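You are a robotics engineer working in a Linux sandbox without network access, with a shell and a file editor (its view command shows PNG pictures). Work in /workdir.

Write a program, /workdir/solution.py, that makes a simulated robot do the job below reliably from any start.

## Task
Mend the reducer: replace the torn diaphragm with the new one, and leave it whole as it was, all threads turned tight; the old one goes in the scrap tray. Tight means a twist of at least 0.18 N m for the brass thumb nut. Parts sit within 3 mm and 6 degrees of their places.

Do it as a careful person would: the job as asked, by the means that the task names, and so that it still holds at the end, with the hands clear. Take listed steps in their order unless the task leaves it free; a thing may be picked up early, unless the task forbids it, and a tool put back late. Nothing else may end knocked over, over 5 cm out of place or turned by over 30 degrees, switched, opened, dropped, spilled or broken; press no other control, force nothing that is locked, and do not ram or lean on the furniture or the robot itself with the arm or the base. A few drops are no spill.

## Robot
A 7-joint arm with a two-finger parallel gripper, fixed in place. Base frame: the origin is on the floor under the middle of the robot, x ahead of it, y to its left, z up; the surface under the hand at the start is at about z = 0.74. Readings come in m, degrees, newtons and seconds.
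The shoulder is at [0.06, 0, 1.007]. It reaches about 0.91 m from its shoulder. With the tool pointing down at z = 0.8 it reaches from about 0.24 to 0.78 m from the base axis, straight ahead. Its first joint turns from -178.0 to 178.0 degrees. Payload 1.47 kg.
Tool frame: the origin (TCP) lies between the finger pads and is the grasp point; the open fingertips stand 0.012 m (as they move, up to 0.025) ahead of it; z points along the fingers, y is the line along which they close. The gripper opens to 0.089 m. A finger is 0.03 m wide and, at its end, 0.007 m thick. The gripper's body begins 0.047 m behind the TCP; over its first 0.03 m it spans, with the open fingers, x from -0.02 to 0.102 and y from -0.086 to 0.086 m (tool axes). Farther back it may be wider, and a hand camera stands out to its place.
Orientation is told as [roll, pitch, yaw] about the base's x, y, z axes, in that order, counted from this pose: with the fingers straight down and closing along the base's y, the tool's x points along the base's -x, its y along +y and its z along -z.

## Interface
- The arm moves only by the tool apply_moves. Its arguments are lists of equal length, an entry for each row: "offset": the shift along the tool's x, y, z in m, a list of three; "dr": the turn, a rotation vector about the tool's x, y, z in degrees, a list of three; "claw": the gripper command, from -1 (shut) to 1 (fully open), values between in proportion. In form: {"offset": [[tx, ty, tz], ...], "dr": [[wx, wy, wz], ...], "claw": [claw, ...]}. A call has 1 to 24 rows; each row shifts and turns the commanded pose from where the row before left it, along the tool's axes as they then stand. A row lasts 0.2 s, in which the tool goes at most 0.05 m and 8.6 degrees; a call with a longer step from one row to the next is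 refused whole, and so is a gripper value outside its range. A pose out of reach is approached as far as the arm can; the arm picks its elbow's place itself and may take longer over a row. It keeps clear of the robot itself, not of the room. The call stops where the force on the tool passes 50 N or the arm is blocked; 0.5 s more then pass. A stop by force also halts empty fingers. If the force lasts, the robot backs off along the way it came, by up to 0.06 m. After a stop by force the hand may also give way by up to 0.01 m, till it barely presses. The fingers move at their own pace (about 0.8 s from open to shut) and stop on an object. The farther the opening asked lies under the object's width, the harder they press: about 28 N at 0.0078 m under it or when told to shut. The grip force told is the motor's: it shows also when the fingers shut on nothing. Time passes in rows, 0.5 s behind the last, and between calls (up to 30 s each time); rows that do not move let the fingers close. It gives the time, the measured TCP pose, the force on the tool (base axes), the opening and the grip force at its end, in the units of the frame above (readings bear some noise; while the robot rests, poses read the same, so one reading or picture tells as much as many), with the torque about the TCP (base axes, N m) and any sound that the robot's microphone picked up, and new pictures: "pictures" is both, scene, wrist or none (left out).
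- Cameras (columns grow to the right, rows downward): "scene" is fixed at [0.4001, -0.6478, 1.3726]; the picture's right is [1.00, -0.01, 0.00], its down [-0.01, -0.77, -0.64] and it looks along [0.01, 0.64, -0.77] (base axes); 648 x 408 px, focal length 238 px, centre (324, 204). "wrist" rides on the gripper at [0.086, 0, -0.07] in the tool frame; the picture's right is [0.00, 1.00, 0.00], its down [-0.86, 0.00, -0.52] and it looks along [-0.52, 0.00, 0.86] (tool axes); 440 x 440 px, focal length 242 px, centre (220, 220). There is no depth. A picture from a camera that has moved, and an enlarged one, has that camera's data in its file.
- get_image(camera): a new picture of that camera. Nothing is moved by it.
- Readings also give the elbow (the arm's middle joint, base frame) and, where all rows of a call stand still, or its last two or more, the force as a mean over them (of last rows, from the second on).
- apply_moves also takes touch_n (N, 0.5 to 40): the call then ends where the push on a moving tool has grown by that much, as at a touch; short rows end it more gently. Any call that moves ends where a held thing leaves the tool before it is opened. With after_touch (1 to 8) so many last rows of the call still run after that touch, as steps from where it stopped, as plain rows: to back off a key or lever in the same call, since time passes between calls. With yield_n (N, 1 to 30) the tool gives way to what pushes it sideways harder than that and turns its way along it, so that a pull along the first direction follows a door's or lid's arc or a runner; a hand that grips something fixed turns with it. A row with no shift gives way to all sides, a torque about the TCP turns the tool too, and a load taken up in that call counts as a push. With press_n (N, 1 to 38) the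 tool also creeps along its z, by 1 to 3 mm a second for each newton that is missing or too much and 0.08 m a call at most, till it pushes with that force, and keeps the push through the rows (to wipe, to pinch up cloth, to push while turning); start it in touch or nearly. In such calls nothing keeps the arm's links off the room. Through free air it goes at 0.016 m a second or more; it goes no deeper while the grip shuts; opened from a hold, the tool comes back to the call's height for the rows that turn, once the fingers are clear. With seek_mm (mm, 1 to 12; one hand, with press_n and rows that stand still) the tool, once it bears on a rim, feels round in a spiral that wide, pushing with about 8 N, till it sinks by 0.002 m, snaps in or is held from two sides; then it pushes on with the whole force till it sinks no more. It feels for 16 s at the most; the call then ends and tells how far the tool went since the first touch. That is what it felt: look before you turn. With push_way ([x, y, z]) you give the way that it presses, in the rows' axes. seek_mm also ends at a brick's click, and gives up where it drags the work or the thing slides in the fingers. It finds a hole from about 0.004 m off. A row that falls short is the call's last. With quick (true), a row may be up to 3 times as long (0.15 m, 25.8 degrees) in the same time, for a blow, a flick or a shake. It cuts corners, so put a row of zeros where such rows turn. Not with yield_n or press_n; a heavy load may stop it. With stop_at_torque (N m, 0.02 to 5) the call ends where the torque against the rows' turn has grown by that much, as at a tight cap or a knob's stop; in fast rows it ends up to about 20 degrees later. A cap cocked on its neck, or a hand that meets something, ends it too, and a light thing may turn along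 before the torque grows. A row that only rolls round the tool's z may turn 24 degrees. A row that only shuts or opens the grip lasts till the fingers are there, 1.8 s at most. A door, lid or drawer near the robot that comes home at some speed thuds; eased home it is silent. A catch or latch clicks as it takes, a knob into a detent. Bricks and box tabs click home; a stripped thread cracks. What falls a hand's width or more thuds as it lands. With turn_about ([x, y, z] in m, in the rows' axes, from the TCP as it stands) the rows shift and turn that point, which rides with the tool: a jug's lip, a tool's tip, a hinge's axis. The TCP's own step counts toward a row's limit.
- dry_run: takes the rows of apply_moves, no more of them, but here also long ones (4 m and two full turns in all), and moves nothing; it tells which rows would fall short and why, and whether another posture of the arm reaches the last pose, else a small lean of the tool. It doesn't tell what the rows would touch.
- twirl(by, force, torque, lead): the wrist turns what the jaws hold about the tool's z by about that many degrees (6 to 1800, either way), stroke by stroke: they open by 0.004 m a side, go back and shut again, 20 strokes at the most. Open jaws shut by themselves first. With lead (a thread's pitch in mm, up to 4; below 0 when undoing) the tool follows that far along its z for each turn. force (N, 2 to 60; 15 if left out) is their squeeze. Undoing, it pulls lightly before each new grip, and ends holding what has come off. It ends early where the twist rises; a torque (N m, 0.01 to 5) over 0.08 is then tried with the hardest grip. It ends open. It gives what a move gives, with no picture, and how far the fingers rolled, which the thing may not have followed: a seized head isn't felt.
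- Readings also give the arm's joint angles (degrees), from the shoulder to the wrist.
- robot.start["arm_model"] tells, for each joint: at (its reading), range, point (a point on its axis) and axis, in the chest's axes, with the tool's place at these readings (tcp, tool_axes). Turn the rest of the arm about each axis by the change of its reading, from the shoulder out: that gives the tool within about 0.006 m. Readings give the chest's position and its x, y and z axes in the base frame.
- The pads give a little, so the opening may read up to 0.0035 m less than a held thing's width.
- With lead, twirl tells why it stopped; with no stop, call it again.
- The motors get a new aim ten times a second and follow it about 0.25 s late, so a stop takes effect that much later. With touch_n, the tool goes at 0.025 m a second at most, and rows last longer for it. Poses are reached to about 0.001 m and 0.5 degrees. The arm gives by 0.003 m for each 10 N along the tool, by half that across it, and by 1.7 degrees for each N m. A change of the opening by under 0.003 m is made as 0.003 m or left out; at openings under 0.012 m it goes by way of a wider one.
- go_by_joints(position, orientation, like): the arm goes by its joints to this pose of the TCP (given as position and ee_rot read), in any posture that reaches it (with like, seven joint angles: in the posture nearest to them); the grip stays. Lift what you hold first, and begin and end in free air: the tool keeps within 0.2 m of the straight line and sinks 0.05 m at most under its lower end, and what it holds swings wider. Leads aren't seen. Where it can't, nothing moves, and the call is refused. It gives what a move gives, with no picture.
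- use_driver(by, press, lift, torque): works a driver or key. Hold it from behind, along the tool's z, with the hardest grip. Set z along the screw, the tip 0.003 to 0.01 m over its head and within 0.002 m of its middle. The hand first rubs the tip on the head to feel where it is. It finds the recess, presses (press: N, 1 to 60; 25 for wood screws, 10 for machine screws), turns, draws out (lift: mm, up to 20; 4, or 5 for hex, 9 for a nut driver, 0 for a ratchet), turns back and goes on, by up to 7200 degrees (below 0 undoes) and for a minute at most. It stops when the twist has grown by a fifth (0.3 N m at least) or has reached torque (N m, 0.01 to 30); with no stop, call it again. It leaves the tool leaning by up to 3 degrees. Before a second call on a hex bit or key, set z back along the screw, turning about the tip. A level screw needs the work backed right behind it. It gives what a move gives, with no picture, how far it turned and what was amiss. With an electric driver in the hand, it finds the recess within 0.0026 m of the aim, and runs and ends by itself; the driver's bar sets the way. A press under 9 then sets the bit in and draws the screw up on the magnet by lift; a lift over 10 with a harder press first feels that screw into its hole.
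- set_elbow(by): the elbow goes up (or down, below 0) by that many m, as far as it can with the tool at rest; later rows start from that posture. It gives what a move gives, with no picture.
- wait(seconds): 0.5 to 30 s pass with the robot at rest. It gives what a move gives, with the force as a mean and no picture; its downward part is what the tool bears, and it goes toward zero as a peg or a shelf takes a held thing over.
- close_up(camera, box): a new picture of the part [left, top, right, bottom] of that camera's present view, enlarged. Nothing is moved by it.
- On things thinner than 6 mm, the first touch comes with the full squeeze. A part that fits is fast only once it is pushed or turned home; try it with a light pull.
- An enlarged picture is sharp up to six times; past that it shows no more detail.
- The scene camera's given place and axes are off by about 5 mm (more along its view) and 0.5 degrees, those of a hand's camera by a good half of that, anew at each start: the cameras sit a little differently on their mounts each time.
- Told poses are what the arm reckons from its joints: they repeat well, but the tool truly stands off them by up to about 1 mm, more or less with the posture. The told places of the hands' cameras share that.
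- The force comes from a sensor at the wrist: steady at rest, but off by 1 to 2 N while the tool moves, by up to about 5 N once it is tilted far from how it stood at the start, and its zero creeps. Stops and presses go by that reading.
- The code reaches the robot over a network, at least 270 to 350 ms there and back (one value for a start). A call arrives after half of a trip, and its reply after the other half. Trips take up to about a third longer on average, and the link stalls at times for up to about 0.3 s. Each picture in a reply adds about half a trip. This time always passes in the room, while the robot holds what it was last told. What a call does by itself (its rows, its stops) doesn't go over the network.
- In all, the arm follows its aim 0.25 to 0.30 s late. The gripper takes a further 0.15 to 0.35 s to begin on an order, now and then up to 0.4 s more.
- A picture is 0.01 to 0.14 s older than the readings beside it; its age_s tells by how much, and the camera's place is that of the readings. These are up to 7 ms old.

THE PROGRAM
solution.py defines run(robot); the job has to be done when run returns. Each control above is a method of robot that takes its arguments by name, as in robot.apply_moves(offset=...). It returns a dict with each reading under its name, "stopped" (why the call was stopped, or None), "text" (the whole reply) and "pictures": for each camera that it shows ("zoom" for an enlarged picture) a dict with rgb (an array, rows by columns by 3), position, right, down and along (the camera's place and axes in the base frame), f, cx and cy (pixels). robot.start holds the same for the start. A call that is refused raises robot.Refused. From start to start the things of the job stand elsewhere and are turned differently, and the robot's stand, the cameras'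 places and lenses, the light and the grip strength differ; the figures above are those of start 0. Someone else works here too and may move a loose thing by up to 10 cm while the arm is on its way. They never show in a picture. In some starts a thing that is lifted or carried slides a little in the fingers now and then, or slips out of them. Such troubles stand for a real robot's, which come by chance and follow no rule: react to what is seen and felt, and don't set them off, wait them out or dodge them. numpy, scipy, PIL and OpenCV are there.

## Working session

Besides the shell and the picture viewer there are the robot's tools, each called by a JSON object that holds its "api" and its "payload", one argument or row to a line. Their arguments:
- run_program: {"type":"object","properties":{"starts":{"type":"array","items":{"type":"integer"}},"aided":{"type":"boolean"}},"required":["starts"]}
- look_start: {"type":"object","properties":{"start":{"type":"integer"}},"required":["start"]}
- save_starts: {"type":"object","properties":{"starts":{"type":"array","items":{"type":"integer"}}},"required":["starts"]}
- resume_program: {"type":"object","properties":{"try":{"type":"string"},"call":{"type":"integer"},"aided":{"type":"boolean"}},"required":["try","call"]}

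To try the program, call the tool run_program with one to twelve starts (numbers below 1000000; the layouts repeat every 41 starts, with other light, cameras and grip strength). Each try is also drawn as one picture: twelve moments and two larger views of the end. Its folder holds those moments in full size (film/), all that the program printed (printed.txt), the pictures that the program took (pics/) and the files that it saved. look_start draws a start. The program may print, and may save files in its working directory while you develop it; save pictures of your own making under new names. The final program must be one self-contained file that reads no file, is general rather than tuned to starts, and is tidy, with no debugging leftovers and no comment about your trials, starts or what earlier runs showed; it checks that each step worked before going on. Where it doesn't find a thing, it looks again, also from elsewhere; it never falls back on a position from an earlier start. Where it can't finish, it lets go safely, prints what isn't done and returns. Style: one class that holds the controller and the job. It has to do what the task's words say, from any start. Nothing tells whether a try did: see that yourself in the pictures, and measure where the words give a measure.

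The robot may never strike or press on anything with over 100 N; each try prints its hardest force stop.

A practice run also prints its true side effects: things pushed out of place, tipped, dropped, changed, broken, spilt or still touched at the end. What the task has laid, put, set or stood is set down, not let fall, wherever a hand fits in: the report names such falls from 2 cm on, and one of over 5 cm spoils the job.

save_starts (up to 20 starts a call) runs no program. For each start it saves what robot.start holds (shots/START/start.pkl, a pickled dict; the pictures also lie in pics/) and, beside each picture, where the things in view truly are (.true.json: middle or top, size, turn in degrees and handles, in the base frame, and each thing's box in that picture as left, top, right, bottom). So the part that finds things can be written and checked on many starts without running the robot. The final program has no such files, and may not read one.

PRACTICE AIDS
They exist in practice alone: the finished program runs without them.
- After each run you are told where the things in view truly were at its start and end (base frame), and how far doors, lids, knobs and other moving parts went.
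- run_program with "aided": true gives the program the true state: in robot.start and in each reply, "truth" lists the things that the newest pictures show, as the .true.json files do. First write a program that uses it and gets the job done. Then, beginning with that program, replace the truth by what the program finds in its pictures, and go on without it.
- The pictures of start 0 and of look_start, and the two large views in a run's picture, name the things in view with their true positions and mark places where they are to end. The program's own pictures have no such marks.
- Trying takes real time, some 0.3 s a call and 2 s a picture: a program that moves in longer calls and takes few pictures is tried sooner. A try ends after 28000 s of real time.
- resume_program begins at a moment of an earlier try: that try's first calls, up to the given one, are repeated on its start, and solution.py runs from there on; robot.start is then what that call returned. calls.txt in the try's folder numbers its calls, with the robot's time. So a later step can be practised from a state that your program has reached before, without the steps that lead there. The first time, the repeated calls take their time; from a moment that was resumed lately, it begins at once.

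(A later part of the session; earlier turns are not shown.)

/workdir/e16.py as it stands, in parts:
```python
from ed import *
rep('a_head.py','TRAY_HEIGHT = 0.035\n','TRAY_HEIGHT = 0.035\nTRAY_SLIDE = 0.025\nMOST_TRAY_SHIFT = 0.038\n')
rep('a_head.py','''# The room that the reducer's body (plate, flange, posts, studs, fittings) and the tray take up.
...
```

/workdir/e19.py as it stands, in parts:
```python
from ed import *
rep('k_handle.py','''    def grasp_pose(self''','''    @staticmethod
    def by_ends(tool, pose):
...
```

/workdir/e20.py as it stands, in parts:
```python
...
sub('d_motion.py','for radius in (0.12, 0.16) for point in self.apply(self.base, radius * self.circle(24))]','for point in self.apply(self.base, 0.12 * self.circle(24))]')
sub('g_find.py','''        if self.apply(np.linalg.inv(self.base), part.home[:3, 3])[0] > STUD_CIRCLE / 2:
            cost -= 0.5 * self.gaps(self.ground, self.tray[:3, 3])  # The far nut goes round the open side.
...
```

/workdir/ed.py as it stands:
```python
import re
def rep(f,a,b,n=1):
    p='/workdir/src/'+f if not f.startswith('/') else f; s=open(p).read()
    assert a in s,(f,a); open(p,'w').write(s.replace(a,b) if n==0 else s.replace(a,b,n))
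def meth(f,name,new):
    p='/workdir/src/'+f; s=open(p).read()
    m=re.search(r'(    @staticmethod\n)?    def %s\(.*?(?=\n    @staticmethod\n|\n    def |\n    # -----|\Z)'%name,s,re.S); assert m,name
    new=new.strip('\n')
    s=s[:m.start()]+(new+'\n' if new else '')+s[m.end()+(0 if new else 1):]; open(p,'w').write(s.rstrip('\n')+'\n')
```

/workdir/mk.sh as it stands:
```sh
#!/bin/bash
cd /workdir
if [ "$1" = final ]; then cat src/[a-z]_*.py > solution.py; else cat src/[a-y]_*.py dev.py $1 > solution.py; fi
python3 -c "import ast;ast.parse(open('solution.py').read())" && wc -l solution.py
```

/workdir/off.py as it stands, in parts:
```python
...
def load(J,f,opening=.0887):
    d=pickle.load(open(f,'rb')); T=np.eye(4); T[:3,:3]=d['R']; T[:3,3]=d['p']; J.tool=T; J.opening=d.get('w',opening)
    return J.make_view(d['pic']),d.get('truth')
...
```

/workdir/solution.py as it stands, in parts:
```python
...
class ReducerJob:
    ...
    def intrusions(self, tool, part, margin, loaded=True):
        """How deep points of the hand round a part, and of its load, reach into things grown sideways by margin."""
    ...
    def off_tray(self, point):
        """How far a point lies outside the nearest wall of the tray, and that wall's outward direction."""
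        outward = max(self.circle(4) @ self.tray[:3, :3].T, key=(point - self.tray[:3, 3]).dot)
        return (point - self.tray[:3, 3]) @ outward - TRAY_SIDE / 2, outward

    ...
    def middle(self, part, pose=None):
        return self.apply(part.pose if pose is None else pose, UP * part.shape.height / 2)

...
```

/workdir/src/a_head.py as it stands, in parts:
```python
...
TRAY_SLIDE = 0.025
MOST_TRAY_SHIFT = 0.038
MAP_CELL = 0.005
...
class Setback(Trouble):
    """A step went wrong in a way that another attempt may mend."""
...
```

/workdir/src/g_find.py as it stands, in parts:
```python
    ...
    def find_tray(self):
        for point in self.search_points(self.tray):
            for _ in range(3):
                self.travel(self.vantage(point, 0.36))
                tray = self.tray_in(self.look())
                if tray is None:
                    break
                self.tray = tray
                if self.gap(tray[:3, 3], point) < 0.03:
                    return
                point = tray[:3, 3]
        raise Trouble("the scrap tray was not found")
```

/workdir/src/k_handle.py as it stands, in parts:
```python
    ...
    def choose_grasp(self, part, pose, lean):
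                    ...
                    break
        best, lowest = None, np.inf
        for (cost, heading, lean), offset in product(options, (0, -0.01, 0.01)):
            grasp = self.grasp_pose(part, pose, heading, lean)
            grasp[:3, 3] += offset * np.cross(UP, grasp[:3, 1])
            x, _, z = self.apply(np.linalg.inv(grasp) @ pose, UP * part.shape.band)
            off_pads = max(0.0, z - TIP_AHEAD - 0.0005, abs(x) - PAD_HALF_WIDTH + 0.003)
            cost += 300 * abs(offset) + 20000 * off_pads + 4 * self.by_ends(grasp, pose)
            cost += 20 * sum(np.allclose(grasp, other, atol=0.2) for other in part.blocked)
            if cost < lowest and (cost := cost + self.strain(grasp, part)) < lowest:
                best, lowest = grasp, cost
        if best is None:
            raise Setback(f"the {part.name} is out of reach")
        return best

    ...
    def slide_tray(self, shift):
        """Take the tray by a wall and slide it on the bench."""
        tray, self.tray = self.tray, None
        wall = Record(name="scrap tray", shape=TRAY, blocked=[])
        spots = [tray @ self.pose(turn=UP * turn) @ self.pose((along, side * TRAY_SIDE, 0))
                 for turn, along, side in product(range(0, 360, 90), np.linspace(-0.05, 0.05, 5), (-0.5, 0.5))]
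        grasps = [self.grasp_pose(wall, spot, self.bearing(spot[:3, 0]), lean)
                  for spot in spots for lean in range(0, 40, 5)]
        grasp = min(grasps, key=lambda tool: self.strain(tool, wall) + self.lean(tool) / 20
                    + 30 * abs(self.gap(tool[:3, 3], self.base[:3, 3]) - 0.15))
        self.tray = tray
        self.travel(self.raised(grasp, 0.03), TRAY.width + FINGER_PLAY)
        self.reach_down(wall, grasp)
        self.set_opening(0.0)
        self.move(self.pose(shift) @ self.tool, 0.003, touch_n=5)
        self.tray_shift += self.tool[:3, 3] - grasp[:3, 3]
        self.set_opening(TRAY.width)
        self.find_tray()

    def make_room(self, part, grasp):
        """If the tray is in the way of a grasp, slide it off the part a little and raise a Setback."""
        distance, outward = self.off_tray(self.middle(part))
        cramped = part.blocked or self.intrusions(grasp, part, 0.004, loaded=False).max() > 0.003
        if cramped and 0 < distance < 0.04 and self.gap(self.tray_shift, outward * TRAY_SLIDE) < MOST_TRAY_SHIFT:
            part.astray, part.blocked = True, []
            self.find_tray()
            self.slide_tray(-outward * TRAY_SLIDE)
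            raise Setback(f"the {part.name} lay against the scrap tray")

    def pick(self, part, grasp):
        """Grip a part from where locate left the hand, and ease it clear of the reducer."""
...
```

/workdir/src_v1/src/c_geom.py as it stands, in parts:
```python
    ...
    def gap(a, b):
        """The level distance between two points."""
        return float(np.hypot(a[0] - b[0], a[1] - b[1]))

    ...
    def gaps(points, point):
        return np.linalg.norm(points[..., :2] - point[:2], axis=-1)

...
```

View /workdir/pics/b.png

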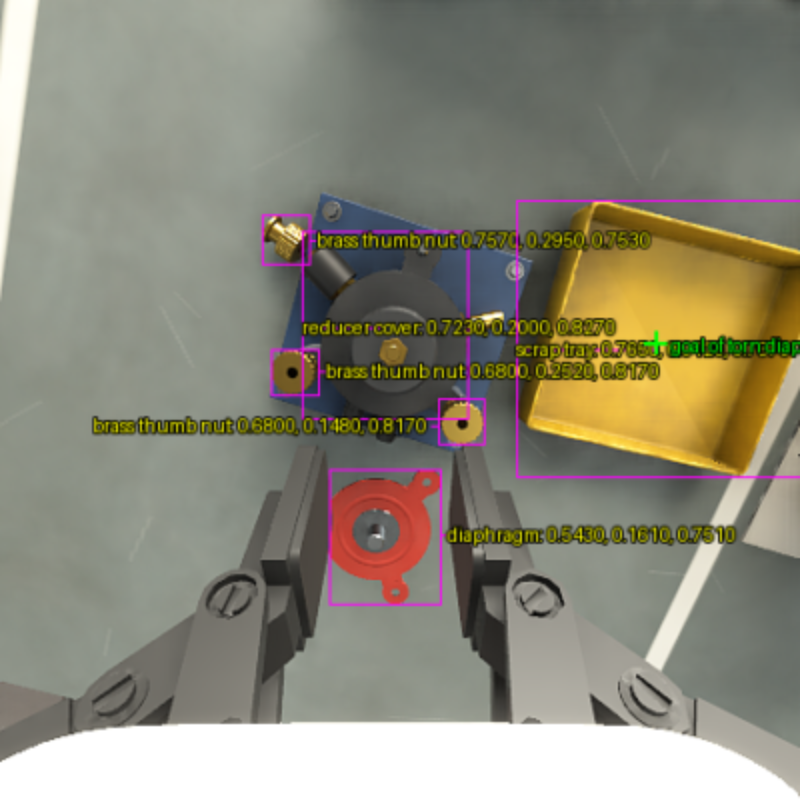

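```bash
cd /workdir && cat > e21.py <<'EOF'
from ed import *
rep('k_handle.py','''            cost += 20 * sum(np.allclose(grasp, other, atol=0.2) for other in part.blocked)
''','''            cost += 20 * sum(np.allclose(grasp, other, atol=0.2) + (self.gap(grasp[:3, 3], other[:3, 3]) < 0.005)
                             for other in part.blocked)
''')
rep('k_handle.py','''        self.tray_shift += self.tool[:3, 3] - grasp[:3, 3]
''','')
meth('k_handle.py','make_room','''
    def make_room(self, part, grasp):
        """If the tray is in the way of a grasp, slide it off the part a little and raise a Setback."""
        distance, outward = self.off_tray(self.middle(part))
        cramped = part.blocked or self.intrusions(grasp, part, 0.004, loaded=False).max() > 0.003
        if cramped and 0 < distance < 0.04 and self.tray_leeway(-outward) > 0.005:
            part.astray, part.blocked = True, []
            self.find_tray()
            self.slide_tray(-outward * self.tray_leeway(-outward))
            raise Setback(f"the {part.name} lay against the scrap tray")
''')
rep('k_handle.py','''    def make_room(self''','''    def tray_leeway(self, way):
        """How far the tray may slide this way and still be near its place."""
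        slides = np.linspace(0, TRAY_SLIDE, 26)
        return slides[self.gaps(np.outer(slides, way), -self.tray_shift) < MOST_TRAY_SHIFT].max(initial=0)

    def make_room(self''')
rep('g_find.py','''                    break
                self.tray = tray
''','''                    break
                if self.tray is not None and self.gap(tray[:3, 3], self.tray[:3, 3]) < MOST_TRAY_SHIFT:
                    self.tray_shift += tray[:3, 3] - self.tray[:3, 3]  # A longer move is someone else's doing.
                self.tray = tray
''')
rep('a_head.py','MOST_TRAY_SHIFT = 0.038','MOST_TRAY_SHIFT = 0.04')
EOF
python3 e21.py; grep -n "def gap" -A3 src/c_geom.py; ./mk.sh final; awk 'length>120' solution.py
```

```text
39:    def gap(a, b):
40-        """The level distance between two points."""
41-        return float(np.hypot(a[0] - b[0], a[1] - b[1]))
42-
--
44:    def gaps(points, point):
45-        return np.linalg.norm(points[..., :2] - point[:2], axis=-1)
46-
47-    @staticmethod
1709 solution.py
```

```bash
cd /workdir && python3 - <<'EOF'
from ed import *
rep('g_find.py','''        self.find_tray()

    def free_place''','''        self.find_tray()
        self.tray_shift[:] = 0

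    def free_place''')
EOF
cat pw.py; ./mk.sh px3.py
```

```text
class Wall(Dev):
    """Lays the right nut against the tray in various poses, then lets the job fetch it."""
    def steps(s):
        full=super().steps(); s.rng=np.random.default_rng(int(abs(s.tray[0,3])*1e3)+SEED); n=s.parts[2]
        def lay(p):
            s.take(p,s.locate(p,0))
            way=s.rng.choice(['left','left','left','near'])
            o=s.off_tray(s.base[:3,3] if way=='left' else s.shoulder)[1]; t=np.cross(UP,o)
            for _ in range(200):
                q=s.tray[:3,3]+o*(TRAY_SIDE/2+.019)+t*s.rng.uniform(-.07,.07); q[2]=s.bench
                l=s.apply(np.linalg.inv(s.base),q)
                if max(abs(l[:2]))>.1: break
            up=s.pose(q+UP*.03)
            tool=s.tool_for(s.facing(up)); band=s.apply(up,UP*.0185)
            for lean in range(int(s.rng.choice([0,15,30])),50,3):
                tl=s.turned(tool,band,tool[:3,1]*lean)
                if s.lean(tl)<0: tl=s.turned(tool,band,-tool[:3,1]*lean)
                if s.within_reach(tl): break
            tl=s.raised(tl,max(0,s.intrusions(tl,p,.003).max()+.002))
            s.travel(tl); s.release(); p.astray=True; s.feel(); s.log('DROP',way,lean,r1(l),'call',s.robot.n)
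        def show(p):
            s.travel(s.vantage(s.tray[:3,3],.36)); s.look(); s.log('DROP tray',r1(s.tray_shift),r1(s.tray[:3,3]),[(t.get('top'),t['yaw']) for t in s.robot.truth or [] if t['name']=='scrap'])
        return [('show',show,n),full[0],('take off',s.remove,n)]+[('lay',lay,n),('take off',s.remove,n),('show',show,n)]*N
Dev=Wall
N=2; SEED=1
1819 solution.py
```

{"api": "run_program", "payload": {
  "starts": [7,14,30,33],
  "aided": true
}}

```text
start 7: the program ran to its end; ended at 826 s after 333 calls; force stops 0; side effects: none; picture: runs/042_start7/film.png
truly, at the start (base frame, m): diaphragm middle [0.534, 0.355, 0.751], turned 121.0 degrees; reducer cover middle [0.673, 0.2, 0.827], turned -90.0 degrees; brass thumb nut middle [0.72, 0.2, 0.817], turned -90.0 degrees; brass thumb nut middle [0.63, 0.252, 0.817], turned -90.0 degrees; brass thumb nut middle [0.63, 0.148, 0.817], turned -90.0 degrees; torn diaphragm middle [0.673, 0.2, 0.809], turned -90.0 degrees; scrap top [0.708, -0.026, 0.744], turned -89.0 degrees
truly, at the end (base frame, m): diaphragm middle [0.534, 0.355, 0.751], turned 121.0 degrees; reducer cover middle [0.673, 0.2, 0.827], turned -90.0 degrees; brass thumb nut middle [0.444, 0.28, 0.752], turned 7.0 degrees; brass thumb nut middle [0.63, 0.252, 0.817], turned -90.0 degrees; brass thumb nut middle [0.63, 0.148, 0.817], turned -90.0 degrees; scrap top [0.707, -0.05, 0.744], turned -90.0 degrees; scrap tray middle [0.707, -0.05, 0.757], turned -90.0 degrees; reducer leaflet middle [0.978, 0.275, 0.873], turned -82.0 degrees
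Trying again: the far thumb nut lay against the scrap tray.
Trying again: the arm was stopped on its way.
The diaphragm is replaced and the reducer is whole and tight.

start 14: the program ran to its end; ended at 818 s after 356 calls; force stops 0; side effects: none; picture: runs/042_start14/film.png
truly, at the start (base frame, m): diaphragm middle [0.553, 0.171, 0.751], turned -81.0 degrees; reducer cover middle [0.673, 0.0, 0.827], turned -90.0 degrees; brass thumb nut middle [0.72, 0.0, 0.817], turned -90.0 degrees; brass thumb nut middle [0.63, 0.052, 0.817], turned -90.0 degrees; brass thumb nut middle [0.63, -0.052, 0.817], turned -90.0 degrees; torn diaphragm middle [0.673, 0.0, 0.809], turned -90.0 degrees; scrap top [0.696, -0.203, 0.744], turned -96.0 degrees
truly, at the end (base frame, m): diaphragm middle [0.553, 0.171, 0.751], turned -81.0 degrees; reducer cover middle [0.673, 0.0, 0.827], turned -90.0 degrees; brass thumb nut middle [0.496, -0.114, 0.752], turned -119.0 degrees; brass thumb nut middle [0.63, 0.052, 0.817], turned -90.0 degrees; brass thumb nut middle [0.63, -0.052, 0.817], turned -90.0 degrees; scrap top [0.693, -0.234, 0.744], turned -95.0 degrees; scrap tray middle [0.693, -0.234, 0.757], turned -95.0 degrees; reducer leaflet middle [1.013, -0.056, 0.873], turned -109.0 degrees
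Trying again: the far thumb nut lay against the scrap tray.
The diaphragm is replaced and the reducer is whole and tight.

start 30: the program ran to its end; ended at 882 s after 366 calls; force stops 0; side effects: none; picture: runs/042_start30/film.png
truly, at the start (base frame, m): diaphragm middle [0.728, 0.187, 0.751], turned 75.0 degrees; reducer cover middle [0.723, 0.0, 0.827], turned -90.0 degrees; brass thumb nut middle [0.77, 0.0, 0.817], turned -90.0 degrees; brass thumb nut middle [0.68, 0.052, 0.817], turned -90.0 degrees; brass thumb nut middle [0.68, -0.052, 0.817], turned -90.0 degrees; torn diaphragm middle [0.723, 0.0, 0.809], turned -90.0 degrees; scrap top [0.782, -0.224, 0.744], turned -92.0 degrees; temperature sensor middle [0.69, 0.384, 0.765], turned -90.0 degrees
truly, at the end (base frame, m): diaphragm middle [0.728, 0.187, 0.751], turned 75.0 degrees; reducer cover middle [0.723, 0.0, 0.827], turned -90.0 degrees; brass thumb nut middle [0.545, 0.12, 0.752], turned 90.0 degrees; brass thumb nut middle [0.68, 0.052, 0.817], turned -90.0 degrees; brass thumb nut middle [0.68, -0.052, 0.817], turned -90.0 degrees; scrap top [0.782, -0.224, 0.744], turned -92.0 degrees; scrap tray middle [0.782, -0.224, 0.757], turned -92.0 degrees; reducer leaflet middle [1.032, 0.024, 0.873], turned -83.0 degrees
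The diaphragm is replaced and the reducer is whole and tight.

start 33: the program ran to its end; ended at 891 s after 375 calls; force stops 0; side effects: none; picture: runs/042_start33/film.png
truly, at the start (base frame, m): diaphragm middle [0.464, 0.173, 0.751], turned 120.0 degrees; reducer cover middle [0.723, 0.2, 0.827], turned -90.0 degrees; brass thumb nut middle [0.77, 0.2, 0.817], turned -90.0 degrees; brass thumb nut middle [0.68, 0.252, 0.817], turned -90.0 degrees; brass thumb nut middle [0.68, 0.148, 0.817], turned -90.0 degrees; scrap top [0.765, 0.012, 0.744], turned -86.0 degrees
truly, at the end (base frame, m): diaphragm middle [0.464, 0.173, 0.751], turned 120.0 degrees; reducer cover middle [0.723, 0.2, 0.827], turned -90.0 degrees; brass thumb nut middle [0.531, 0.297, 0.752], turned 149.0 degrees; brass thumb nut middle [0.68, 0.252, 0.817], turned -90.0 degrees; brass thumb nut middle [0.68, 0.148, 0.817], turned -90.0 degrees; scrap top [0.765, 0.012, 0.744], turned -86.0 degrees; scrap tray middle [0.765, 0.012, 0.757], turned -86.0 degrees; reducer leaflet middle [1.087, 0.109, 0.873], turned -81.0 degrees
Trying again: the fingers missed the far thumb nut.
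The diaphragm is replaced and the reducer is whole and tight.
```

```bash
cd /workdir && ./mk.sh final && awk 'length>120' solution.py && cp solution.py solution_v2.py && rm -rf snap_v2 && cp -r src snap_v2 && (python3 -m pyflakes solution.py 2>&1 | head)
```

```text
1710 solution.py
python3.13: No module named pyflakes
```

{"api": "run_program", "payload": {
  "starts": [20501,24602,28703,32804,36905,41006,45107,49209,53313,57415,61516,65617]
}}

```text
start 20501: the program ran to its end; ended at 1441 s after 664 calls; force stops 0; side effects: none; picture: runs/043_start20501/film.png
truly, at the start (base frame, m): diaphragm middle [0.741, 0.273, 0.751], turned -88.0 degrees; reducer cover middle [0.723, 0.1, 0.827], turned -90.0 degrees; brass thumb nut middle [0.77, 0.1, 0.817], turned -90.0 degrees; brass thumb nut middle [0.68, 0.152, 0.817], turned -90.0 degrees; brass thumb nut middle [0.68, 0.048, 0.817], turned -90.0 degrees; torn diaphragm middle [0.723, 0.1, 0.809], turned -90.0 degrees
truly, at the end (base frame, m): diaphragm middle [0.741, 0.273, 0.751], turned -88.0 degrees; spring seat middle [0.451, 0.173, 0.747], turned -75.0 degrees; reducer spring middle [0.451, 0.174, 0.764], turned -75.0 degrees; reducer cover middle [0.527, 0.054, 0.767], turned -90.0 degrees; brass thumb nut middle [0.525, 0.18, 0.752], turned 99.0 degrees; brass thumb nut middle [0.581, -0.055, 0.752], turned 121.0 degrees; brass thumb nut middle [0.57, 0.245, 0.752], turned 160.0 degrees; torn diaphragm middle [0.772, -0.112, 0.755], turned -108.0 degrees; coil cap middle [0.77, 0.475, 0.747], turned -90.0 degrees; scrap tray middle [0.754, -0.096, 0.757], turned -72.0 degrees; reducer leaflet middle [1.045, 0.02, 0.873], turned -76.0 degrees; coil cap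 middle [0.77, 0.53, 0.747], turned -90.0 degrees
Trying again: the arm was stopped on its way.
Trying again: the new diaphragm was not found.
Trying again: the new diaphragm was not found.
Trying again: the new diaphragm was not found.
Stopped: the new diaphragm does not sit in its place. Not done: fit the new diaphragm, fit the spring seat, fit the spring, fit the cover, screw on the far thumb nut, screw on the left thumb nut, screw on the right thumb nut, tighten the far thumb nut, tighten the left thumb nut, tighten the right thumb nut.

start 24602: the program ran to its end; ended at 1550 s after 679 calls; force stops 0; side effects: none; picture: runs/043_start24602/film.png
truly, at the start (base frame, m): diaphragm middle [0.679, 0.167, 0.751], turned -160.0 degrees; reducer cover middle [0.673, 0.0, 0.827], turned -90.0 degrees; brass thumb nut middle [0.72, 0.0, 0.817], turned -90.0 degrees; brass thumb nut middle [0.63, 0.052, 0.817], turned -90.0 degrees; brass thumb nut middle [0.63, -0.052, 0.817], turned -90.0 degrees; torn diaphragm middle [0.673, 0.0, 0.809], turned -90.0 degrees; scrap top [0.692, -0.194, 0.744], turned -94.0 degrees
truly, at the end (base frame, m): diaphragm middle [0.654, -0.012, 0.809], turned 150.0 degrees; reducer cover middle [0.673, 0.0, 0.827], turned -90.0 degrees; brass thumb nut middle [0.72, 0.0, 0.817], turned 109.0 degrees; brass thumb nut middle [0.63, 0.052, 0.817], turned 112.0 degrees; brass thumb nut middle [0.63, -0.052, 0.817], turned 103.0 degrees; torn diaphragm middle [0.695, -0.203, 0.755], turned -107.0 degrees; scrap top [0.692, -0.194, 0.744], turned -94.0 degrees; scrap tray middle [0.692, -0.194, 0.757], turned -94.0 degrees; reducer leaflet middle [0.999, -0.016, 0.873], turned -98.0 degrees; temperature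 sensor middle [0.64, 0.384, 0.765], turned -90.0 degrees
The far thumb nut is tightened to 0.29 N m.
The left thumb nut is tightened to 0.28 N m.
The right thumb nut is tightened to 0.32 N m.
The diaphragm is replaced and the reducer is whole and tight.

start 28703: the program ran to its end; ended at 1733 s after 759 calls; force stops 0; side effects: none; picture: runs/043_start28703/film.png
truly, at the start (base frame, m): diaphragm middle [0.741, 0.184, 0.751], turned 56.0 degrees; reducer cover middle [0.723, 0.0, 0.827], turned -90.0 degrees; brass thumb nut middle [0.77, 0.0, 0.817], turned -90.0 degrees; brass thumb nut middle [0.68, 0.052, 0.817], turned -90.0 degrees; brass thumb nut middle [0.68, -0.052, 0.817], turned -90.0 degrees; scrap top [0.811, -0.219, 0.744], turned -92.0 degrees
truly, at the end (base frame, m): diaphragm middle [0.704, 0.011, 0.809], turned 30.0 degrees; reducer cover middle [0.723, -0.001, 0.827], turned -90.0 degrees; brass thumb nut middle [0.77, 0.0, 0.817], turned -4.0 degrees; brass thumb nut middle [0.68, 0.052, 0.817], turned 88.0 degrees; brass thumb nut middle [0.68, -0.052, 0.817], turned 105.0 degrees; torn diaphragm middle [0.815, -0.229, 0.755], turned -106.0 degrees; scrap top [0.811, -0.219, 0.744], turned -92.0 degrees; scrap tray middle [0.811, -0.219, 0.757], turned -92.0 degrees; reducer leaflet middle [1.055, -0.088, 0.873], turned -80.0 degrees; temperature sensor middle [0.69, 0.384, 0.765], turned -90.0 degrees
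truly, parts that move: brown carton front top flap turns from 90 (shut) to 0 (open) degrees: 0 at the start, 0 to 0 on the way, 0 at the end; brown carton left top flap turns from 90 (shut) to 0 (open) degrees: 0 at the start, 0 to 0 on the way, 0 at the end
The far thumb nut is tightened to 0.30 N m.
The left thumb nut is tightened to 0.29 N m.
The right thumb nut is tightened to 0.31 N m.
The diaphragm is replaced and the reducer is whole and tight.

start 32804: the program ran to its end; ended at 1699 s after 759 calls; force stops 0; side effects: none; picture: runs/043_start32804/film.png
truly, at the start (base frame, m): diaphragm middle [0.751, 0.194, 0.751], turned -143.0 degrees; reducer cover middle [0.673, 0.0, 0.827], turned -90.0 degrees; brass thumb nut middle [0.72, 0.0, 0.817], turned -90.0 degrees; brass thumb nut middle [0.63, 0.052, 0.817], turned -90.0 degrees; brass thumb nut middle [0.63, -0.052, 0.817], turned -90.0 degrees; torn diaphragm middle [0.673, 0.0, 0.809], turned -90.0 degrees; scrap top [0.752, -0.203, 0.744], turned -85.0 degrees
truly, at the end (base frame, m): diaphragm middle [0.654, -0.012, 0.809], turned 150.0 degrees; reducer cover middle [0.674, 0.0, 0.827], turned -90.0 degrees; brass thumb nut middle [0.72, 0.0, 0.817], turned 111.0 degrees; brass thumb nut middle [0.63, 0.052, 0.817], turned 126.0 degrees; brass thumb nut middle [0.63, -0.052, 0.817], turned -23.0 degrees; torn diaphragm middle [0.76, -0.216, 0.755], turned -107.0 degrees; scrap top [0.752, -0.203, 0.744], turned -85.0 degrees; scrap tray middle [0.752, -0.203, 0.757], turned -85.0 degrees; reducer leaflet middle [0.966, -0.016, 0.873], turned -94.0 degrees; temperature sensor middle [0.64, 0.384, 0.765], turned -90.0 degrees
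Trying again: the left thumb nut slipped out of the fingers.
Trying again: the right thumb nut slipped out of the fingers.
The far thumb nut is tightened to 0.30 N m.
The left thumb nut is tightened to 0.31 N m.
The right thumb nut is tightened to 0.33 N m.
The diaphragm is replaced and the reducer is whole and tight.

start 36905: the program ran to its end; ended at 1529 s after 658 calls; force stops 0; side effects: none; picture: runs/043_start36905/film.png
truly, at the start (base frame, m): diaphragm middle [0.696, 0.32, 0.751], turned -122.0 degrees; reducer cover middle [0.673, 0.15, 0.827], turned -90.0 degrees; brass thumb nut middle [0.72, 0.15, 0.817], turned -90.0 degrees; brass thumb nut middle [0.63, 0.202, 0.817], turned -90.0 degrees; brass thumb nut middle [0.63, 0.098, 0.817], turned -90.0 degrees; torn diaphragm middle [0.673, 0.15, 0.809], turned -90.0 degrees; scrap top [0.673, -0.049, 0.744], turned -80.0 degrees
truly, at the end (base frame, m): diaphragm middle [0.673, 0.15, 0.809], turned -90.0 degrees; reducer cover middle [0.673, 0.15, 0.827], turned -90.0 degrees; brass thumb nut middle [0.72, 0.15, 0.817], turned 111.0 degrees; brass thumb nut middle [0.63, 0.202, 0.817], turned 105.0 degrees; brass thumb nut middle [0.63, 0.098, 0.817], turned 125.0 degrees; torn diaphragm middle [0.687, -0.065, 0.755], turned -109.0 degrees; scrap top [0.673, -0.049, 0.744], turned -80.0 degrees; scrap tray middle [0.673, -0.049, 0.757], turned -80.0 degrees; reducer leaflet middle [0.997, 0.153, 0.873], turned -76.0 degrees
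The far thumb nut is tightened to 0.30 N m.
The left thumb nut is tightened to 0.31 N m.
The right thumb nut is tightened to 0.32 N m.
The diaphragm is replaced and the reducer is whole and tight.

start 41006: the program ran to its end; ended at 1551 s after 666 calls; force stops 0; side effects: none; picture: runs/043_start41006/film.png
truly, at the start (base frame, m): diaphragm middle [0.703, -0.376, 0.751], turned -159.0 degrees; reducer cover middle [0.476, -0.476, 0.827], turned -135.0 degrees; brass thumb nut middle [0.509, -0.509, 0.817], turned -135.0 degrees; brass thumb nut middle [0.482, -0.409, 0.817], turned -135.0 degrees; brass thumb nut middle [0.409, -0.482, 0.817], turned -135.0 degrees; torn diaphragm middle [0.476, -0.476, 0.809], turned -135.0 degrees; scrap top [0.404, -0.691, 0.744], turned -131.0 degrees
truly, at the end (base frame, m): diaphragm middle [0.476, -0.476, 0.809], turned -135.0 degrees; reducer cover middle [0.476, -0.476, 0.827], turned -135.0 degrees; brass thumb nut middle [0.509, -0.509, 0.817], turned 63.0 degrees; brass thumb nut middle [0.482, -0.409, 0.817], turned 64.0 degrees; brass thumb nut middle [0.409, -0.482, 0.817], turned 62.0 degrees; torn diaphragm middle [0.4, -0.705, 0.755], turned -149.0 degrees; scrap top [0.404, -0.691, 0.744], turned -131.0 degrees; scrap tray middle [0.404, -0.691, 0.757], turned -131.0 degrees; reducer leaflet middle [0.67, -0.745, 0.873], turned -138.0 degrees
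The far thumb nut is tightened to 0.32 N m.
The left thumb nut is tightened to 0.31 N m.
The right thumb nut is tightened to 0.35 N m.
The diaphragm is replaced and the reducer is whole and tight.

start 45107: the program ran to its end; ended at 1582 s after 693 calls; force stops 0; side effects: none; picture: runs/043_start45107/film.png
truly, at the start (base frame, m): diaphragm middle [0.535, 0.354, 0.751], turned 121.0 degrees; reducer cover middle [0.673, 0.2, 0.827], turned -90.0 degrees; brass thumb nut middle [0.72, 0.2, 0.817], turned -90.0 degrees; brass thumb nut middle [0.63, 0.252, 0.817], turned -90.0 degrees; brass thumb nut middle [0.63, 0.148, 0.817], turned -90.0 degrees; torn diaphragm middle [0.673, 0.2, 0.809], turned -90.0 degrees; scrap top [0.708, -0.026, 0.744], turned -90.0 degrees
truly, at the end (base frame, m): diaphragm middle [0.653, 0.189, 0.809], turned 150.0 degrees; reducer cover middle [0.672, 0.2, 0.827], turned -90.0 degrees; brass thumb nut middle [0.72, 0.2, 0.817], turned 102.0 degrees; brass thumb nut middle [0.63, 0.252, 0.817], turned 104.0 degrees; brass thumb nut middle [0.63, 0.148, 0.817], turned 107.0 degrees; torn diaphragm middle [0.715, -0.042, 0.755], turned -110.0 degrees; scrap top [0.708, -0.026, 0.744], turned -90.0 degrees; scrap tray middle [0.708, -0.026, 0.757], turned -90.0 degrees; reducer leaflet middle [0.978, 0.275, 0.873], turned -82.0 degrees
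truly, parts that move: brown carton left bottom flap turns from 90 (shut) to 0 (open) degrees: 0 at the start, 0 to 0 on the way, 0 at the end; brown carton left wall turns from 90 (shut) to 0 (open) degrees: 2 at the start, 2 to 2 on the way, 2 at the end; brown carton left top flap turns from 90 (shut) to 0 (open) degrees: 0 at the start, 0 to 0 on the way, 0 at the end; brown carton front top flap turns from 90 (shut) to 0 (open) degrees: 0 at the start, 0 to 0 on the way, 0 at the end; brown carton front bottom flap turns from 90 (shut) to 0 (open) degrees: 0 at the start, 0 to 0 on the way, 0 at the end; brown carton back top flap turns from 90 (shut) to 0 (open) degrees: 0 at the start, 0 to 0 on the way, 0 at the end
The far thumb nut is tightened to 0.33 N m.
The left thumb nut is tightened to 0.29 N m.
The right thumb nut is tightened to 0.30 N m.
The diaphragm is replaced and the reducer is whole and tight.

start 49209: the program ran to its end; ended at 1499 s after 661 calls; force stops 0; side effects: none; picture: runs/043_start49209/film.png
truly, at the start (base frame, m): diaphragm middle [0.637, 0.327, 0.751], turned -1.0 degrees; reducer cover middle [0.673, 0.15, 0.827], turned -90.0 degrees; brass thumb nut middle [0.72, 0.15, 0.817], turned -90.0 degrees; brass thumb nut middle [0.63, 0.202, 0.817], turned -90.0 degrees; brass thumb nut middle [0.63, 0.098, 0.817], turned -90.0 degrees; torn diaphragm middle [0.673, 0.15, 0.809], turned -90.0 degrees; scrap top [0.74, -0.065, 0.744], turned -100.0 degrees
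truly, at the end (base frame, m): diaphragm middle [0.654, 0.161, 0.809], turned 30.0 degrees; reducer cover middle [0.674, 0.15, 0.827], turned -90.0 degrees; brass thumb nut middle [0.72, 0.15, 0.817], turned 126.0 degrees; brass thumb nut middle [0.63, 0.202, 0.817], turned 98.0 degrees; brass thumb nut middle [0.63, 0.098, 0.817], turned 119.0 degrees; torn diaphragm middle [0.741, -0.073, 0.755], turned -109.0 degrees; scrap top [0.74, -0.064, 0.744], turned -100.0 degrees; scrap tray middle [0.74, -0.064, 0.757], turned -100.0 degrees; reducer leaflet middle [1.019, 0.073, 0.873], turned -95.0 degrees
Trying again: the spring seat slipped out of the fingers.
The far thumb nut is tightened to 0.31 N m.
The left thumb nut is tightened to 0.31 N m.
The right thumb nut is tightened to 0.30 N m.
The diaphragm is replaced and the reducer is whole and tight.

start 53313: the program ran to its end; ended at 1616 s after 698 calls; force stops 0; side effects: none; picture: runs/043_start53313/film.png
truly, at the start (base frame, m): diaphragm middle [0.679, -0.321, 0.751], turned -53.0 degrees; reducer cover middle [0.476, -0.476, 0.827], turned -135.0 degrees; brass thumb nut middle [0.509, -0.509, 0.817], turned -135.0 degrees; brass thumb nut middle [0.482, -0.409, 0.817], turned -135.0 degrees; brass thumb nut middle [0.409, -0.482, 0.817], turned -135.0 degrees; torn diaphragm middle [0.476, -0.476, 0.809], turned -135.0 degrees; scrap top [0.362, -0.664, 0.744], turned -125.0 degrees; scrap tray middle [0.362, -0.664, 0.757], turned -125.0 degrees
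truly, at the end (base frame, m): diaphragm middle [0.47, -0.455, 0.809], turned -15.0 degrees; reducer cover middle [0.476, -0.476, 0.827], turned -135.0 degrees; brass thumb nut middle [0.509, -0.509, 0.817], turned 61.0 degrees; brass thumb nut middle [0.482, -0.409, 0.817], turned 65.0 degrees; brass thumb nut middle [0.409, -0.482, 0.817], turned 35.0 degrees; torn diaphragm middle [0.361, -0.683, 0.755], turned -150.0 degrees; scrap top [0.362, -0.664, 0.744], turned -125.0 degrees; scrap tray middle [0.362, -0.664, 0.757], turned -125.0 degrees; reducer leaflet middle [0.715, -0.715, 0.873], turned -123.0 degrees; temperature sensor middle [0.724, -0.181, 0.765], turned -135.0 degrees
truly, parts that move: brown carton front top flap turns from 90 (shut) to 0 (open) degrees: 0 at the start, 0 to 0 on the way, 0 at the end; brown carton left top flap turns from 90 (shut) to 0 (open) degrees: 0 at the start, 0 to 0 on the way, 0 at the end
Trying again: the cover slipped out of the fingers.
The far thumb nut is tightened to 0.32 N m.
The left thumb nut is tightened to 0.30 N m.
The right thumb nut is tightened to 0.29 N m.
The diaphragm is replaced and the reducer is whole and tight.

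start 57415: the program ran to its end; ended at 1889 s after 783 calls; force stops 0; side effects: none; picture: runs/043_start57415/film.png
truly, at the start (base frame, m): diaphragm middle [0.273, 0.473, 0.751], turned -30.0 degrees; reducer cover middle [0.476, 0.547, 0.827], turned -45.0 degrees; brass thumb nut middle [0.509, 0.58, 0.817], turned -45.0 degrees; brass thumb nut middle [0.409, 0.553, 0.817], turned -45.0 degrees; brass thumb nut middle [0.482, 0.48, 0.817], turned -45.0 degrees; torn diaphragm middle [0.476, 0.547, 0.809], turned -45.0 degrees; scrap top [0.583, 0.367, 0.744], turned -46.0 degrees; scrap tray middle [0.583, 0.367, 0.757], turned -46.0 degrees
truly, at the end (base frame, m): diaphragm middle [0.476, 0.547, 0.809], turned -45.0 degrees; reducer cover middle [0.476, 0.546, 0.827], turned -45.0 degrees; brass thumb nut middle [0.509, 0.58, 0.817], turned 26.0 degrees; brass thumb nut middle [0.409, 0.553, 0.817], turned 156.0 degrees; brass thumb nut middle [0.482, 0.48, 0.817], turned 159.0 degrees; torn diaphragm middle [0.596, 0.363, 0.755], turned -64.0 degrees; scrap top [0.583, 0.367, 0.744], turned -46.0 degrees; scrap tray middle [0.583, 0.367, 0.757], turned -46.0 degrees; reducer leaflet middle [0.587, 0.818, 0.873], turned -40.0 degrees; temperature sensor middle [0.181, 0.795, 0.765], turned -45.0 degrees
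truly, parts that move: brown carton front top flap turns from 90 (shut) to 0 (open) degrees: 0 at the start, 0 to 0 on the way, 0 at the end; brown carton left top flap turns from 90 (shut) to 0 (open) degrees: 0 at the start, 0 to 0 on the way, 0 at the end
The far thumb nut is tightened to 0.32 N m.
The left thumb nut is tightened to 0.31 N m.
The right thumb nut is tightened to 0.29 N m.
The diaphragm is replaced and the reducer is whole and tight.

start 61516: the program ran to its end; ended at 4595 s after 1898 calls; force stops 0; side effects: none; picture: runs/043_start61516/film.png
truly, at the start (base frame, m): diaphragm middle [0.622, -0.319, 0.751], turned 88.0 degrees; reducer cover middle [0.476, -0.476, 0.827], turned -135.0 degrees; brass thumb nut middle [0.509, -0.509, 0.817], turned -135.0 degrees; brass thumb nut middle [0.482, -0.409, 0.817], turned -135.0 degrees; brass thumb nut middle [0.409, -0.482, 0.817], turned -135.0 degrees; scrap top [0.367, -0.649, 0.744], turned -144.0 degrees
truly, at the end (base frame, m): diaphragm middle [0.454, -0.47, 0.809], turned 105.0 degrees; reducer cover middle [0.475, -0.476, 0.827], turned -135.0 degrees; brass thumb nut middle [0.509, -0.509, 0.817], turned 71.0 degrees; brass thumb nut middle [0.482, -0.409, 0.817], turned 77.0 degrees; torn diaphragm middle [0.364, -0.653, 0.755], turned -149.0 degrees; scrap top [0.367, -0.649, 0.744], turned -144.0 degrees; scrap tray middle [0.367, -0.649, 0.757], turned -144.0 degrees; reducer leaflet middle [0.673, -0.75, 0.873], turned -151.0 degrees
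Trying again: the far thumb nut slipped out of the fingers.
Trying again: the right thumb nut has swung in the fingers.
Trying again: the right thumb nut slipped out of the fingers.
Trying again: the right thumb nut was not found.
Trying again: the right thumb nut was not found.
Trying again: the right thumb nut was not found.
Trying again: the right thumb nut was not found.
Trying again: the right thumb nut was not found.
Trying again: the right thumb nut was not found.
Trying again: the right thumb nut was not found.
Stopped: the right thumb nut was not found. Not done: screw on the right thumb nut, tighten the far thumb nut, tighten the left thumb nut, tighten the right thumb nut.

start 65617: the program ran to its end; ended at 2003 s after 864 calls; force stops 0; side effects: none; picture: runs/043_start65617/film.png
truly, at the start (base frame, m): diaphragm middle [0.404, -0.311, 0.751], turned -160.0 degrees; reducer cover middle [0.476, -0.476, 0.827], turned -135.0 degrees; brass thumb nut middle [0.509, -0.509, 0.817], turned -135.0 degrees; brass thumb nut middle [0.482, -0.409, 0.817], turned -135.0 degrees; brass thumb nut middle [0.409, -0.482, 0.817], turned -135.0 degrees; torn diaphragm middle [0.476, -0.476, 0.809], turned -135.0 degrees; scrap top [0.333, -0.626, 0.744], turned -125.0 degrees
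truly, at the end (base frame, m): diaphragm middle [0.476, -0.476, 0.809], turned -135.0 degrees; reducer cover middle [0.476, -0.476, 0.827], turned -135.0 degrees; brass thumb nut middle [0.509, -0.509, 0.817], turned 59.0 degrees; brass thumb nut middle [0.482, -0.409, 0.817], turned 63.0 degrees; brass thumb nut middle [0.409, -0.482, 0.817], turned 52.0 degrees; torn diaphragm middle [0.331, -0.645, 0.755], turned -152.0 degrees; scrap top [0.333, -0.626, 0.744], turned -125.0 degrees; scrap tray middle [0.333, -0.626, 0.757], turned -125.0 degrees; reducer leaflet middle [0.755, -0.612, 0.873], turned -134.0 degrees; temperature sensor middle [0.724, -0.181, 0.765], turned -135.0 degrees
truly, parts that move: brown carton front top flap turns from 90 (shut) to 0 (open) degrees: 0 at the start, 0 to 0 on the way, 0 at the end; brown carton left top flap turns from 90 (shut) to 0 (open) degrees: 0 at the start, 0 to 0 on the way, 0 at the end; brown carton back top flap turns from 90 (shut) to 0 (open) degrees: 0 at the start, 0 to 0 on the way, 0 at the end
Trying again: the right thumb nut was not found.
The far thumb nut is tightened to 0.28 N m.
The left thumb nut is tightened to 0.33 N m.
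The right thumb nut is tightened to 0.30 N m.
The diaphragm is replaced and the reducer is whole and tight.
```

View /workdir/runs/043_start20501/film.png

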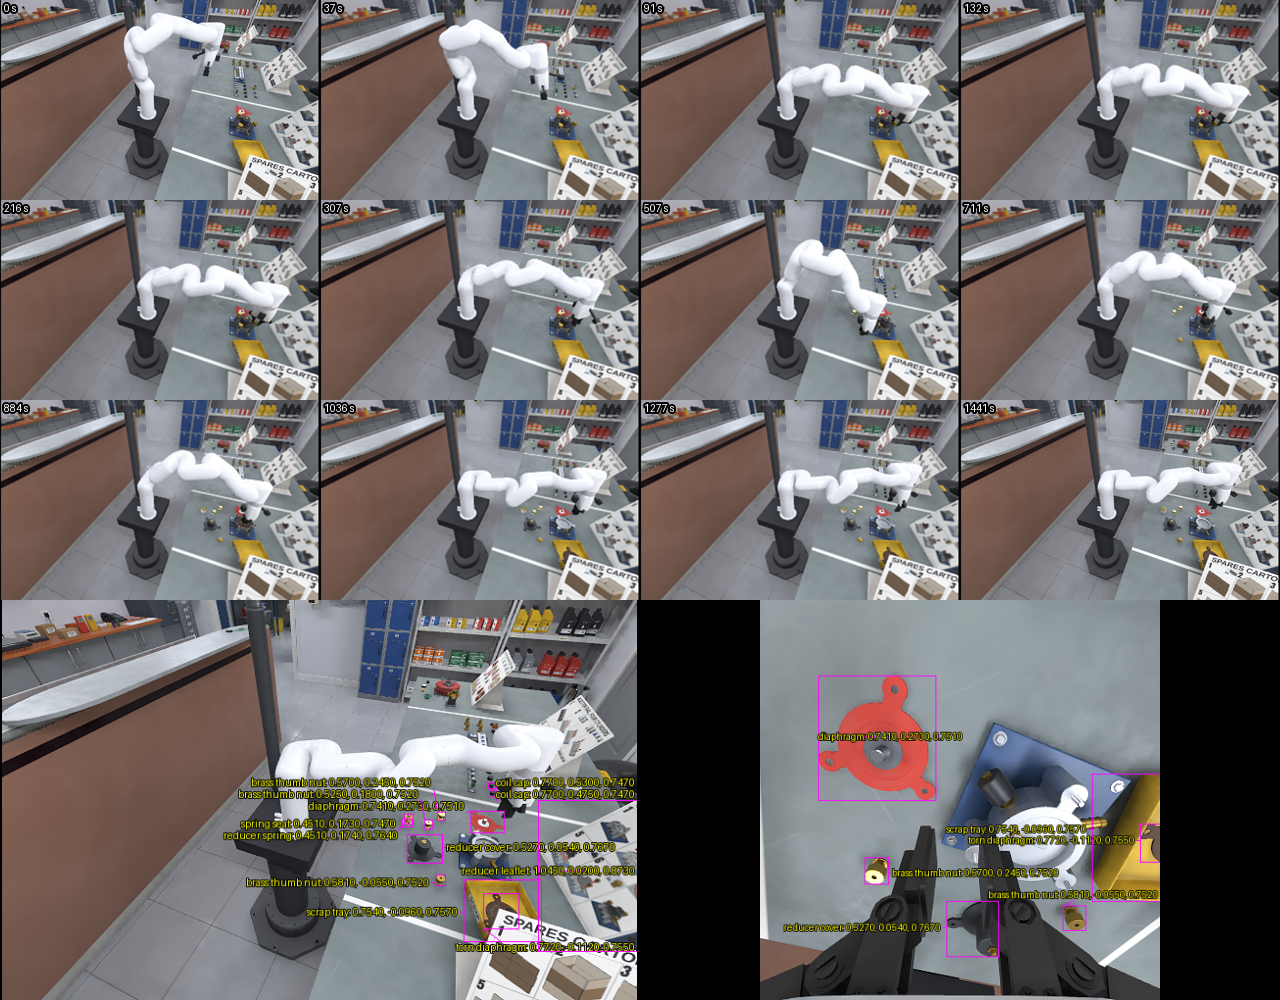

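```bash
cd /workdir; ls runs/043_start20501 runs/043_start20501/pics | head -20; sed -n '300,306p' runs/043_start20501/calls.txt | cut -c1-300; grep -n -i stop runs/043_start20501/calls.txt | tail -20 | cut -c1-250
```

```text
runs/043_start20501:
calls.txt
film
film.png
pics
printed.txt
solution.py

runs/043_start20501/pics:
000_scene.json
000_scene.png
000_wrist.json
000_wrist.png
004_wrist.json
004_wrist.png
005_zoom.json
005_zoom.png
007_zoom.json
007_zoom.png
010_zoom.json
300 740.0 s apply_moves
301 754.0 s apply_moves
302 756.5 s apply_moves
303 758.6 s apply_moves
304 759.0 s get_image
305 771.3 s apply_moves
306 772.4 s apply_moves
```

```bash
cd /workdir && awk '$2>900 && $2<1130' runs/043_start20501/calls.txt | sed 's/ s apply_moves/ m/; s/ s get_image/ IMG/; s/ s close_up/ Z/' | tr '\n' ';'; echo; grep -c go_by runs/043_start20501/calls.txt;  awk '$2>1130' runs/043_start20501/calls.txt | awk '{print $4}' | sort | uniq -c; python3 - <<'EOF'
import json,glob
fs=sorted(glob.glob('/workdir/runs/043_start20501/pics/*.json'))
print(json.load(open(fs[-1])).keys())
for f in fs:
    n=int(f.split('/')[-1][:3])
    if 380<n<520:
        d=json.load(open(f)); print(n,f[-9:-5],[round(x,3) for x in d['position']],[round(x,2) for x in d['along']])
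EOF
```

```text
364 904.2 m;365 906.2 m;366 906.6 Z;367 910.0 m;368 913.3 m;369 914.8 m;370 917.6 m;371 918.9 m;372 919.2 IMG;373 921.3 m;374 921.7 Z;375 925.7 m;376 927.1 m;377 927.5 Z;378 929.9 m;379 930.2 Z;380 931.8 m;381 932.1 IMG;382 933.8 m;383 934.2 IMG;384 935.9 m;385 936.2 IMG;386 937.9 m;387 938.4 IMG;388 940.1 m;389 940.5 IMG;390 942.2 m;391 942.5 IMG;392 944.3 m;393 944.6 IMG;394 946.4 m;395 946.7 Z;396 948.3 m;397 948.6 IMG;398 950.4 m;399 950.8 IMG;400 952.5 m;401 952.8 IMG;402 954.6 m;403 955.0 IMG;404 956.7 m;405 957.2 IMG;406 958.9 m;407 959.2 IMG;408 961.0 m;409 961.3 IMG;410 963.1 m;411 963.4 Z;412 965.1 m;413 965.5 IMG;414 967.2 m;415 967.6 IMG;416 969.3 m;417 969.6 IMG;418 971.5 m;419 971.9 IMG;420 973.6 m;421 973.9 IMG;422 975.6 m;423 976.0 IMG;424 977.7 m;425 978.1 IMG;426 979.8 m;427 980.1 Z;428 982.5 m;429 984.2 m;430 988.8 m;431 989.1 Z;432 992.9 m;433 995.6 m;434 999.5 m;435 1001.0 m;436 1006.8 m;437 1008.1 m;438 1008.5 Z;439 1011.6 m;440 1013.0 m;441 1013.4 Z;442 1017.1 m;443 1018.6 m;444 1020.9 m;445 1023.1 m;446 1026.2 m;447 1028.6 m;448 1031.1 m;449 1033.5 m;450 1035.9 m;451 1039.0 m;452 1041.3 m;453 1043.2 m;454 1045.1 m;455 1047.0 m;456 1048.4 m;457 1049.7 m;458 1051.3 m;459 1051.7 Z;460 1054.9 m;461 1055.2 IMG;462 1056.9 m;463 1057.3 Z;464 1060.3 m;465 1060.7 Z;466 1062.0 m;467 1062.4 Z;468 1067.0 m;469 1068.8 m;470 1070.9 m;471 1073.3 m;472 1074.8 m;473 1080.5 m;474 1082.0 m;475 1083.6 m;476 1084.0 Z;477 1087.1 m;478 1088.6 m;479 1090.1 m;480 1090.5 Z;481 1094.6 m;482 1096.5 m;483 1098.2 m;484 1100.7 m;485 1103.1 m;486 1105.6 m;487 1108.0 m;488 1110.3 m;489 1112.7 m;490 1115.0 m;491 1117.5 m;492 1119.9 m;493 1122.0 m;494 1124.0 m;495 1125.7 m;496 1127.3 m;497 1127.7 Z;
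1
    126 apply_moves
     35 close_up
      6 get_image
dict_keys(['position', 'right', 'down', 'along', 'f', 'cx', 'cy', 'age_s'])
389 zoom [0.527, 0.208, 0.85] [-0.47, -0.21, -0.86]
395 zoom [0.461, 0.179, 0.99] [-0.18, -0.08, -0.98]
398 zoom [0.527, 0.207, 0.897] [-0.47, -0.21, -0.86]
401 rist [0.773, -0.099, 1.098] [-0.19, 0.03, -0.98]
403 zoom [0.721, 0.101, 1.009] [-0.19, -0.03, -0.98]
406 zoom [0.79, 0.111, 0.933] [-0.48, -0.07, -0.87]
418 zoom [0.841, -0.12, 0.86] [-0.48, 0.07, -0.87]
424 rist [0.832, -0.119, 0.991] [-0.47, 0.08, -0.88]
426 zoom [0.833, -0.12, 0.991] [-0.47, 0.08, -0.88]
429 zoom [0.839, -0.12, 0.97] [-0.46, 0.08, -0.88]
431 zoom [0.839, -0.116, 0.97] [-0.46, 0.07, -0.88]
434 rist [0.84, -0.113, 0.971] [-0.46, 0.07, -0.88]
436 rist [0.84, -0.106, 0.972] [-0.46, 0.07, -0.88]
438 rist [0.84, -0.102, 0.974] [-0.47, 0.07, -0.88]
440 rist [0.84, -0.1, 0.975] [-0.47, 0.07, -0.88]
442 rist [0.84, -0.099, 0.975] [-0.47, 0.06, -0.88]
444 rist [0.841, -0.099, 0.977] [-0.47, 0.06, -0.88]
446 rist [0.84, -0.099, 0.978] [-0.47, 0.06, -0.88]
448 zoom [0.84, -0.096, 0.978] [-0.47, 0.06, -0.88]
450 rist [0.841, -0.09, 0.979] [-0.47, 0.06, -0.88]
452 rist [0.841, -0.084, 0.981] [-0.47, 0.05, -0.88]
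454 rist [0.841, -0.08, 0.983] [-0.46, 0.05, -0.89]
456 rist [0.841, -0.078, 0.983] [-0.47, 0.05, -0.88]
458 rist [0.841, -0.077, 0.983] [-0.47, 0.05, -0.88]
460 rist [0.841, -0.078, 0.985] [-0.47, 0.05, -0.88]
462 rist [0.841, -0.078, 0.985] [-0.47, 0.05, -0.88]
464 zoom [0.841, -0.073, 0.986] [-0.47, 0.05, -0.88]
466 rist [0.841, -0.069, 0.987] [-0.46, 0.04, -0.89]
468 rist [0.842, -0.064, 0.989] [-0.46, 0.04, -0.89]
470 rist [0.842, -0.061, 0.99] [-0.46, 0.04, -0.89]
472 rist [0.841, -0.058, 0.991] [-0.46, 0.04, -0.89]
474 rist [0.841, -0.057, 0.991] [-0.46, 0.04, -0.89]
476 rist [0.841, -0.059, 0.993] [-0.46, 0.04, -0.89]
478 rist [0.841, -0.058, 0.993] [-0.46, 0.04, -0.89]
480 zoom [0.841, -0.054, 0.994] [-0.46, 0.04, -0.89]
485 zoom [0.857, 0.06, 0.958] [-0.46, -0.03, -0.89]
492 zoom [0.829, 0.17, 0.983] [-0.45, -0.1, -0.89]
495 zoom [0.828, 0.165, 0.983] [-0.45, -0.1, -0.89]
514 zoom [0.831, 0.16, 0.966] [-0.47, -0.11, -0.88]
516 rist [0.831, 0.16, 0.967] [-0.47, -0.11, -0.88]
518 zoom [0.831, 0.16, 0.97] [-0.46, -0.1, -0.88]
```

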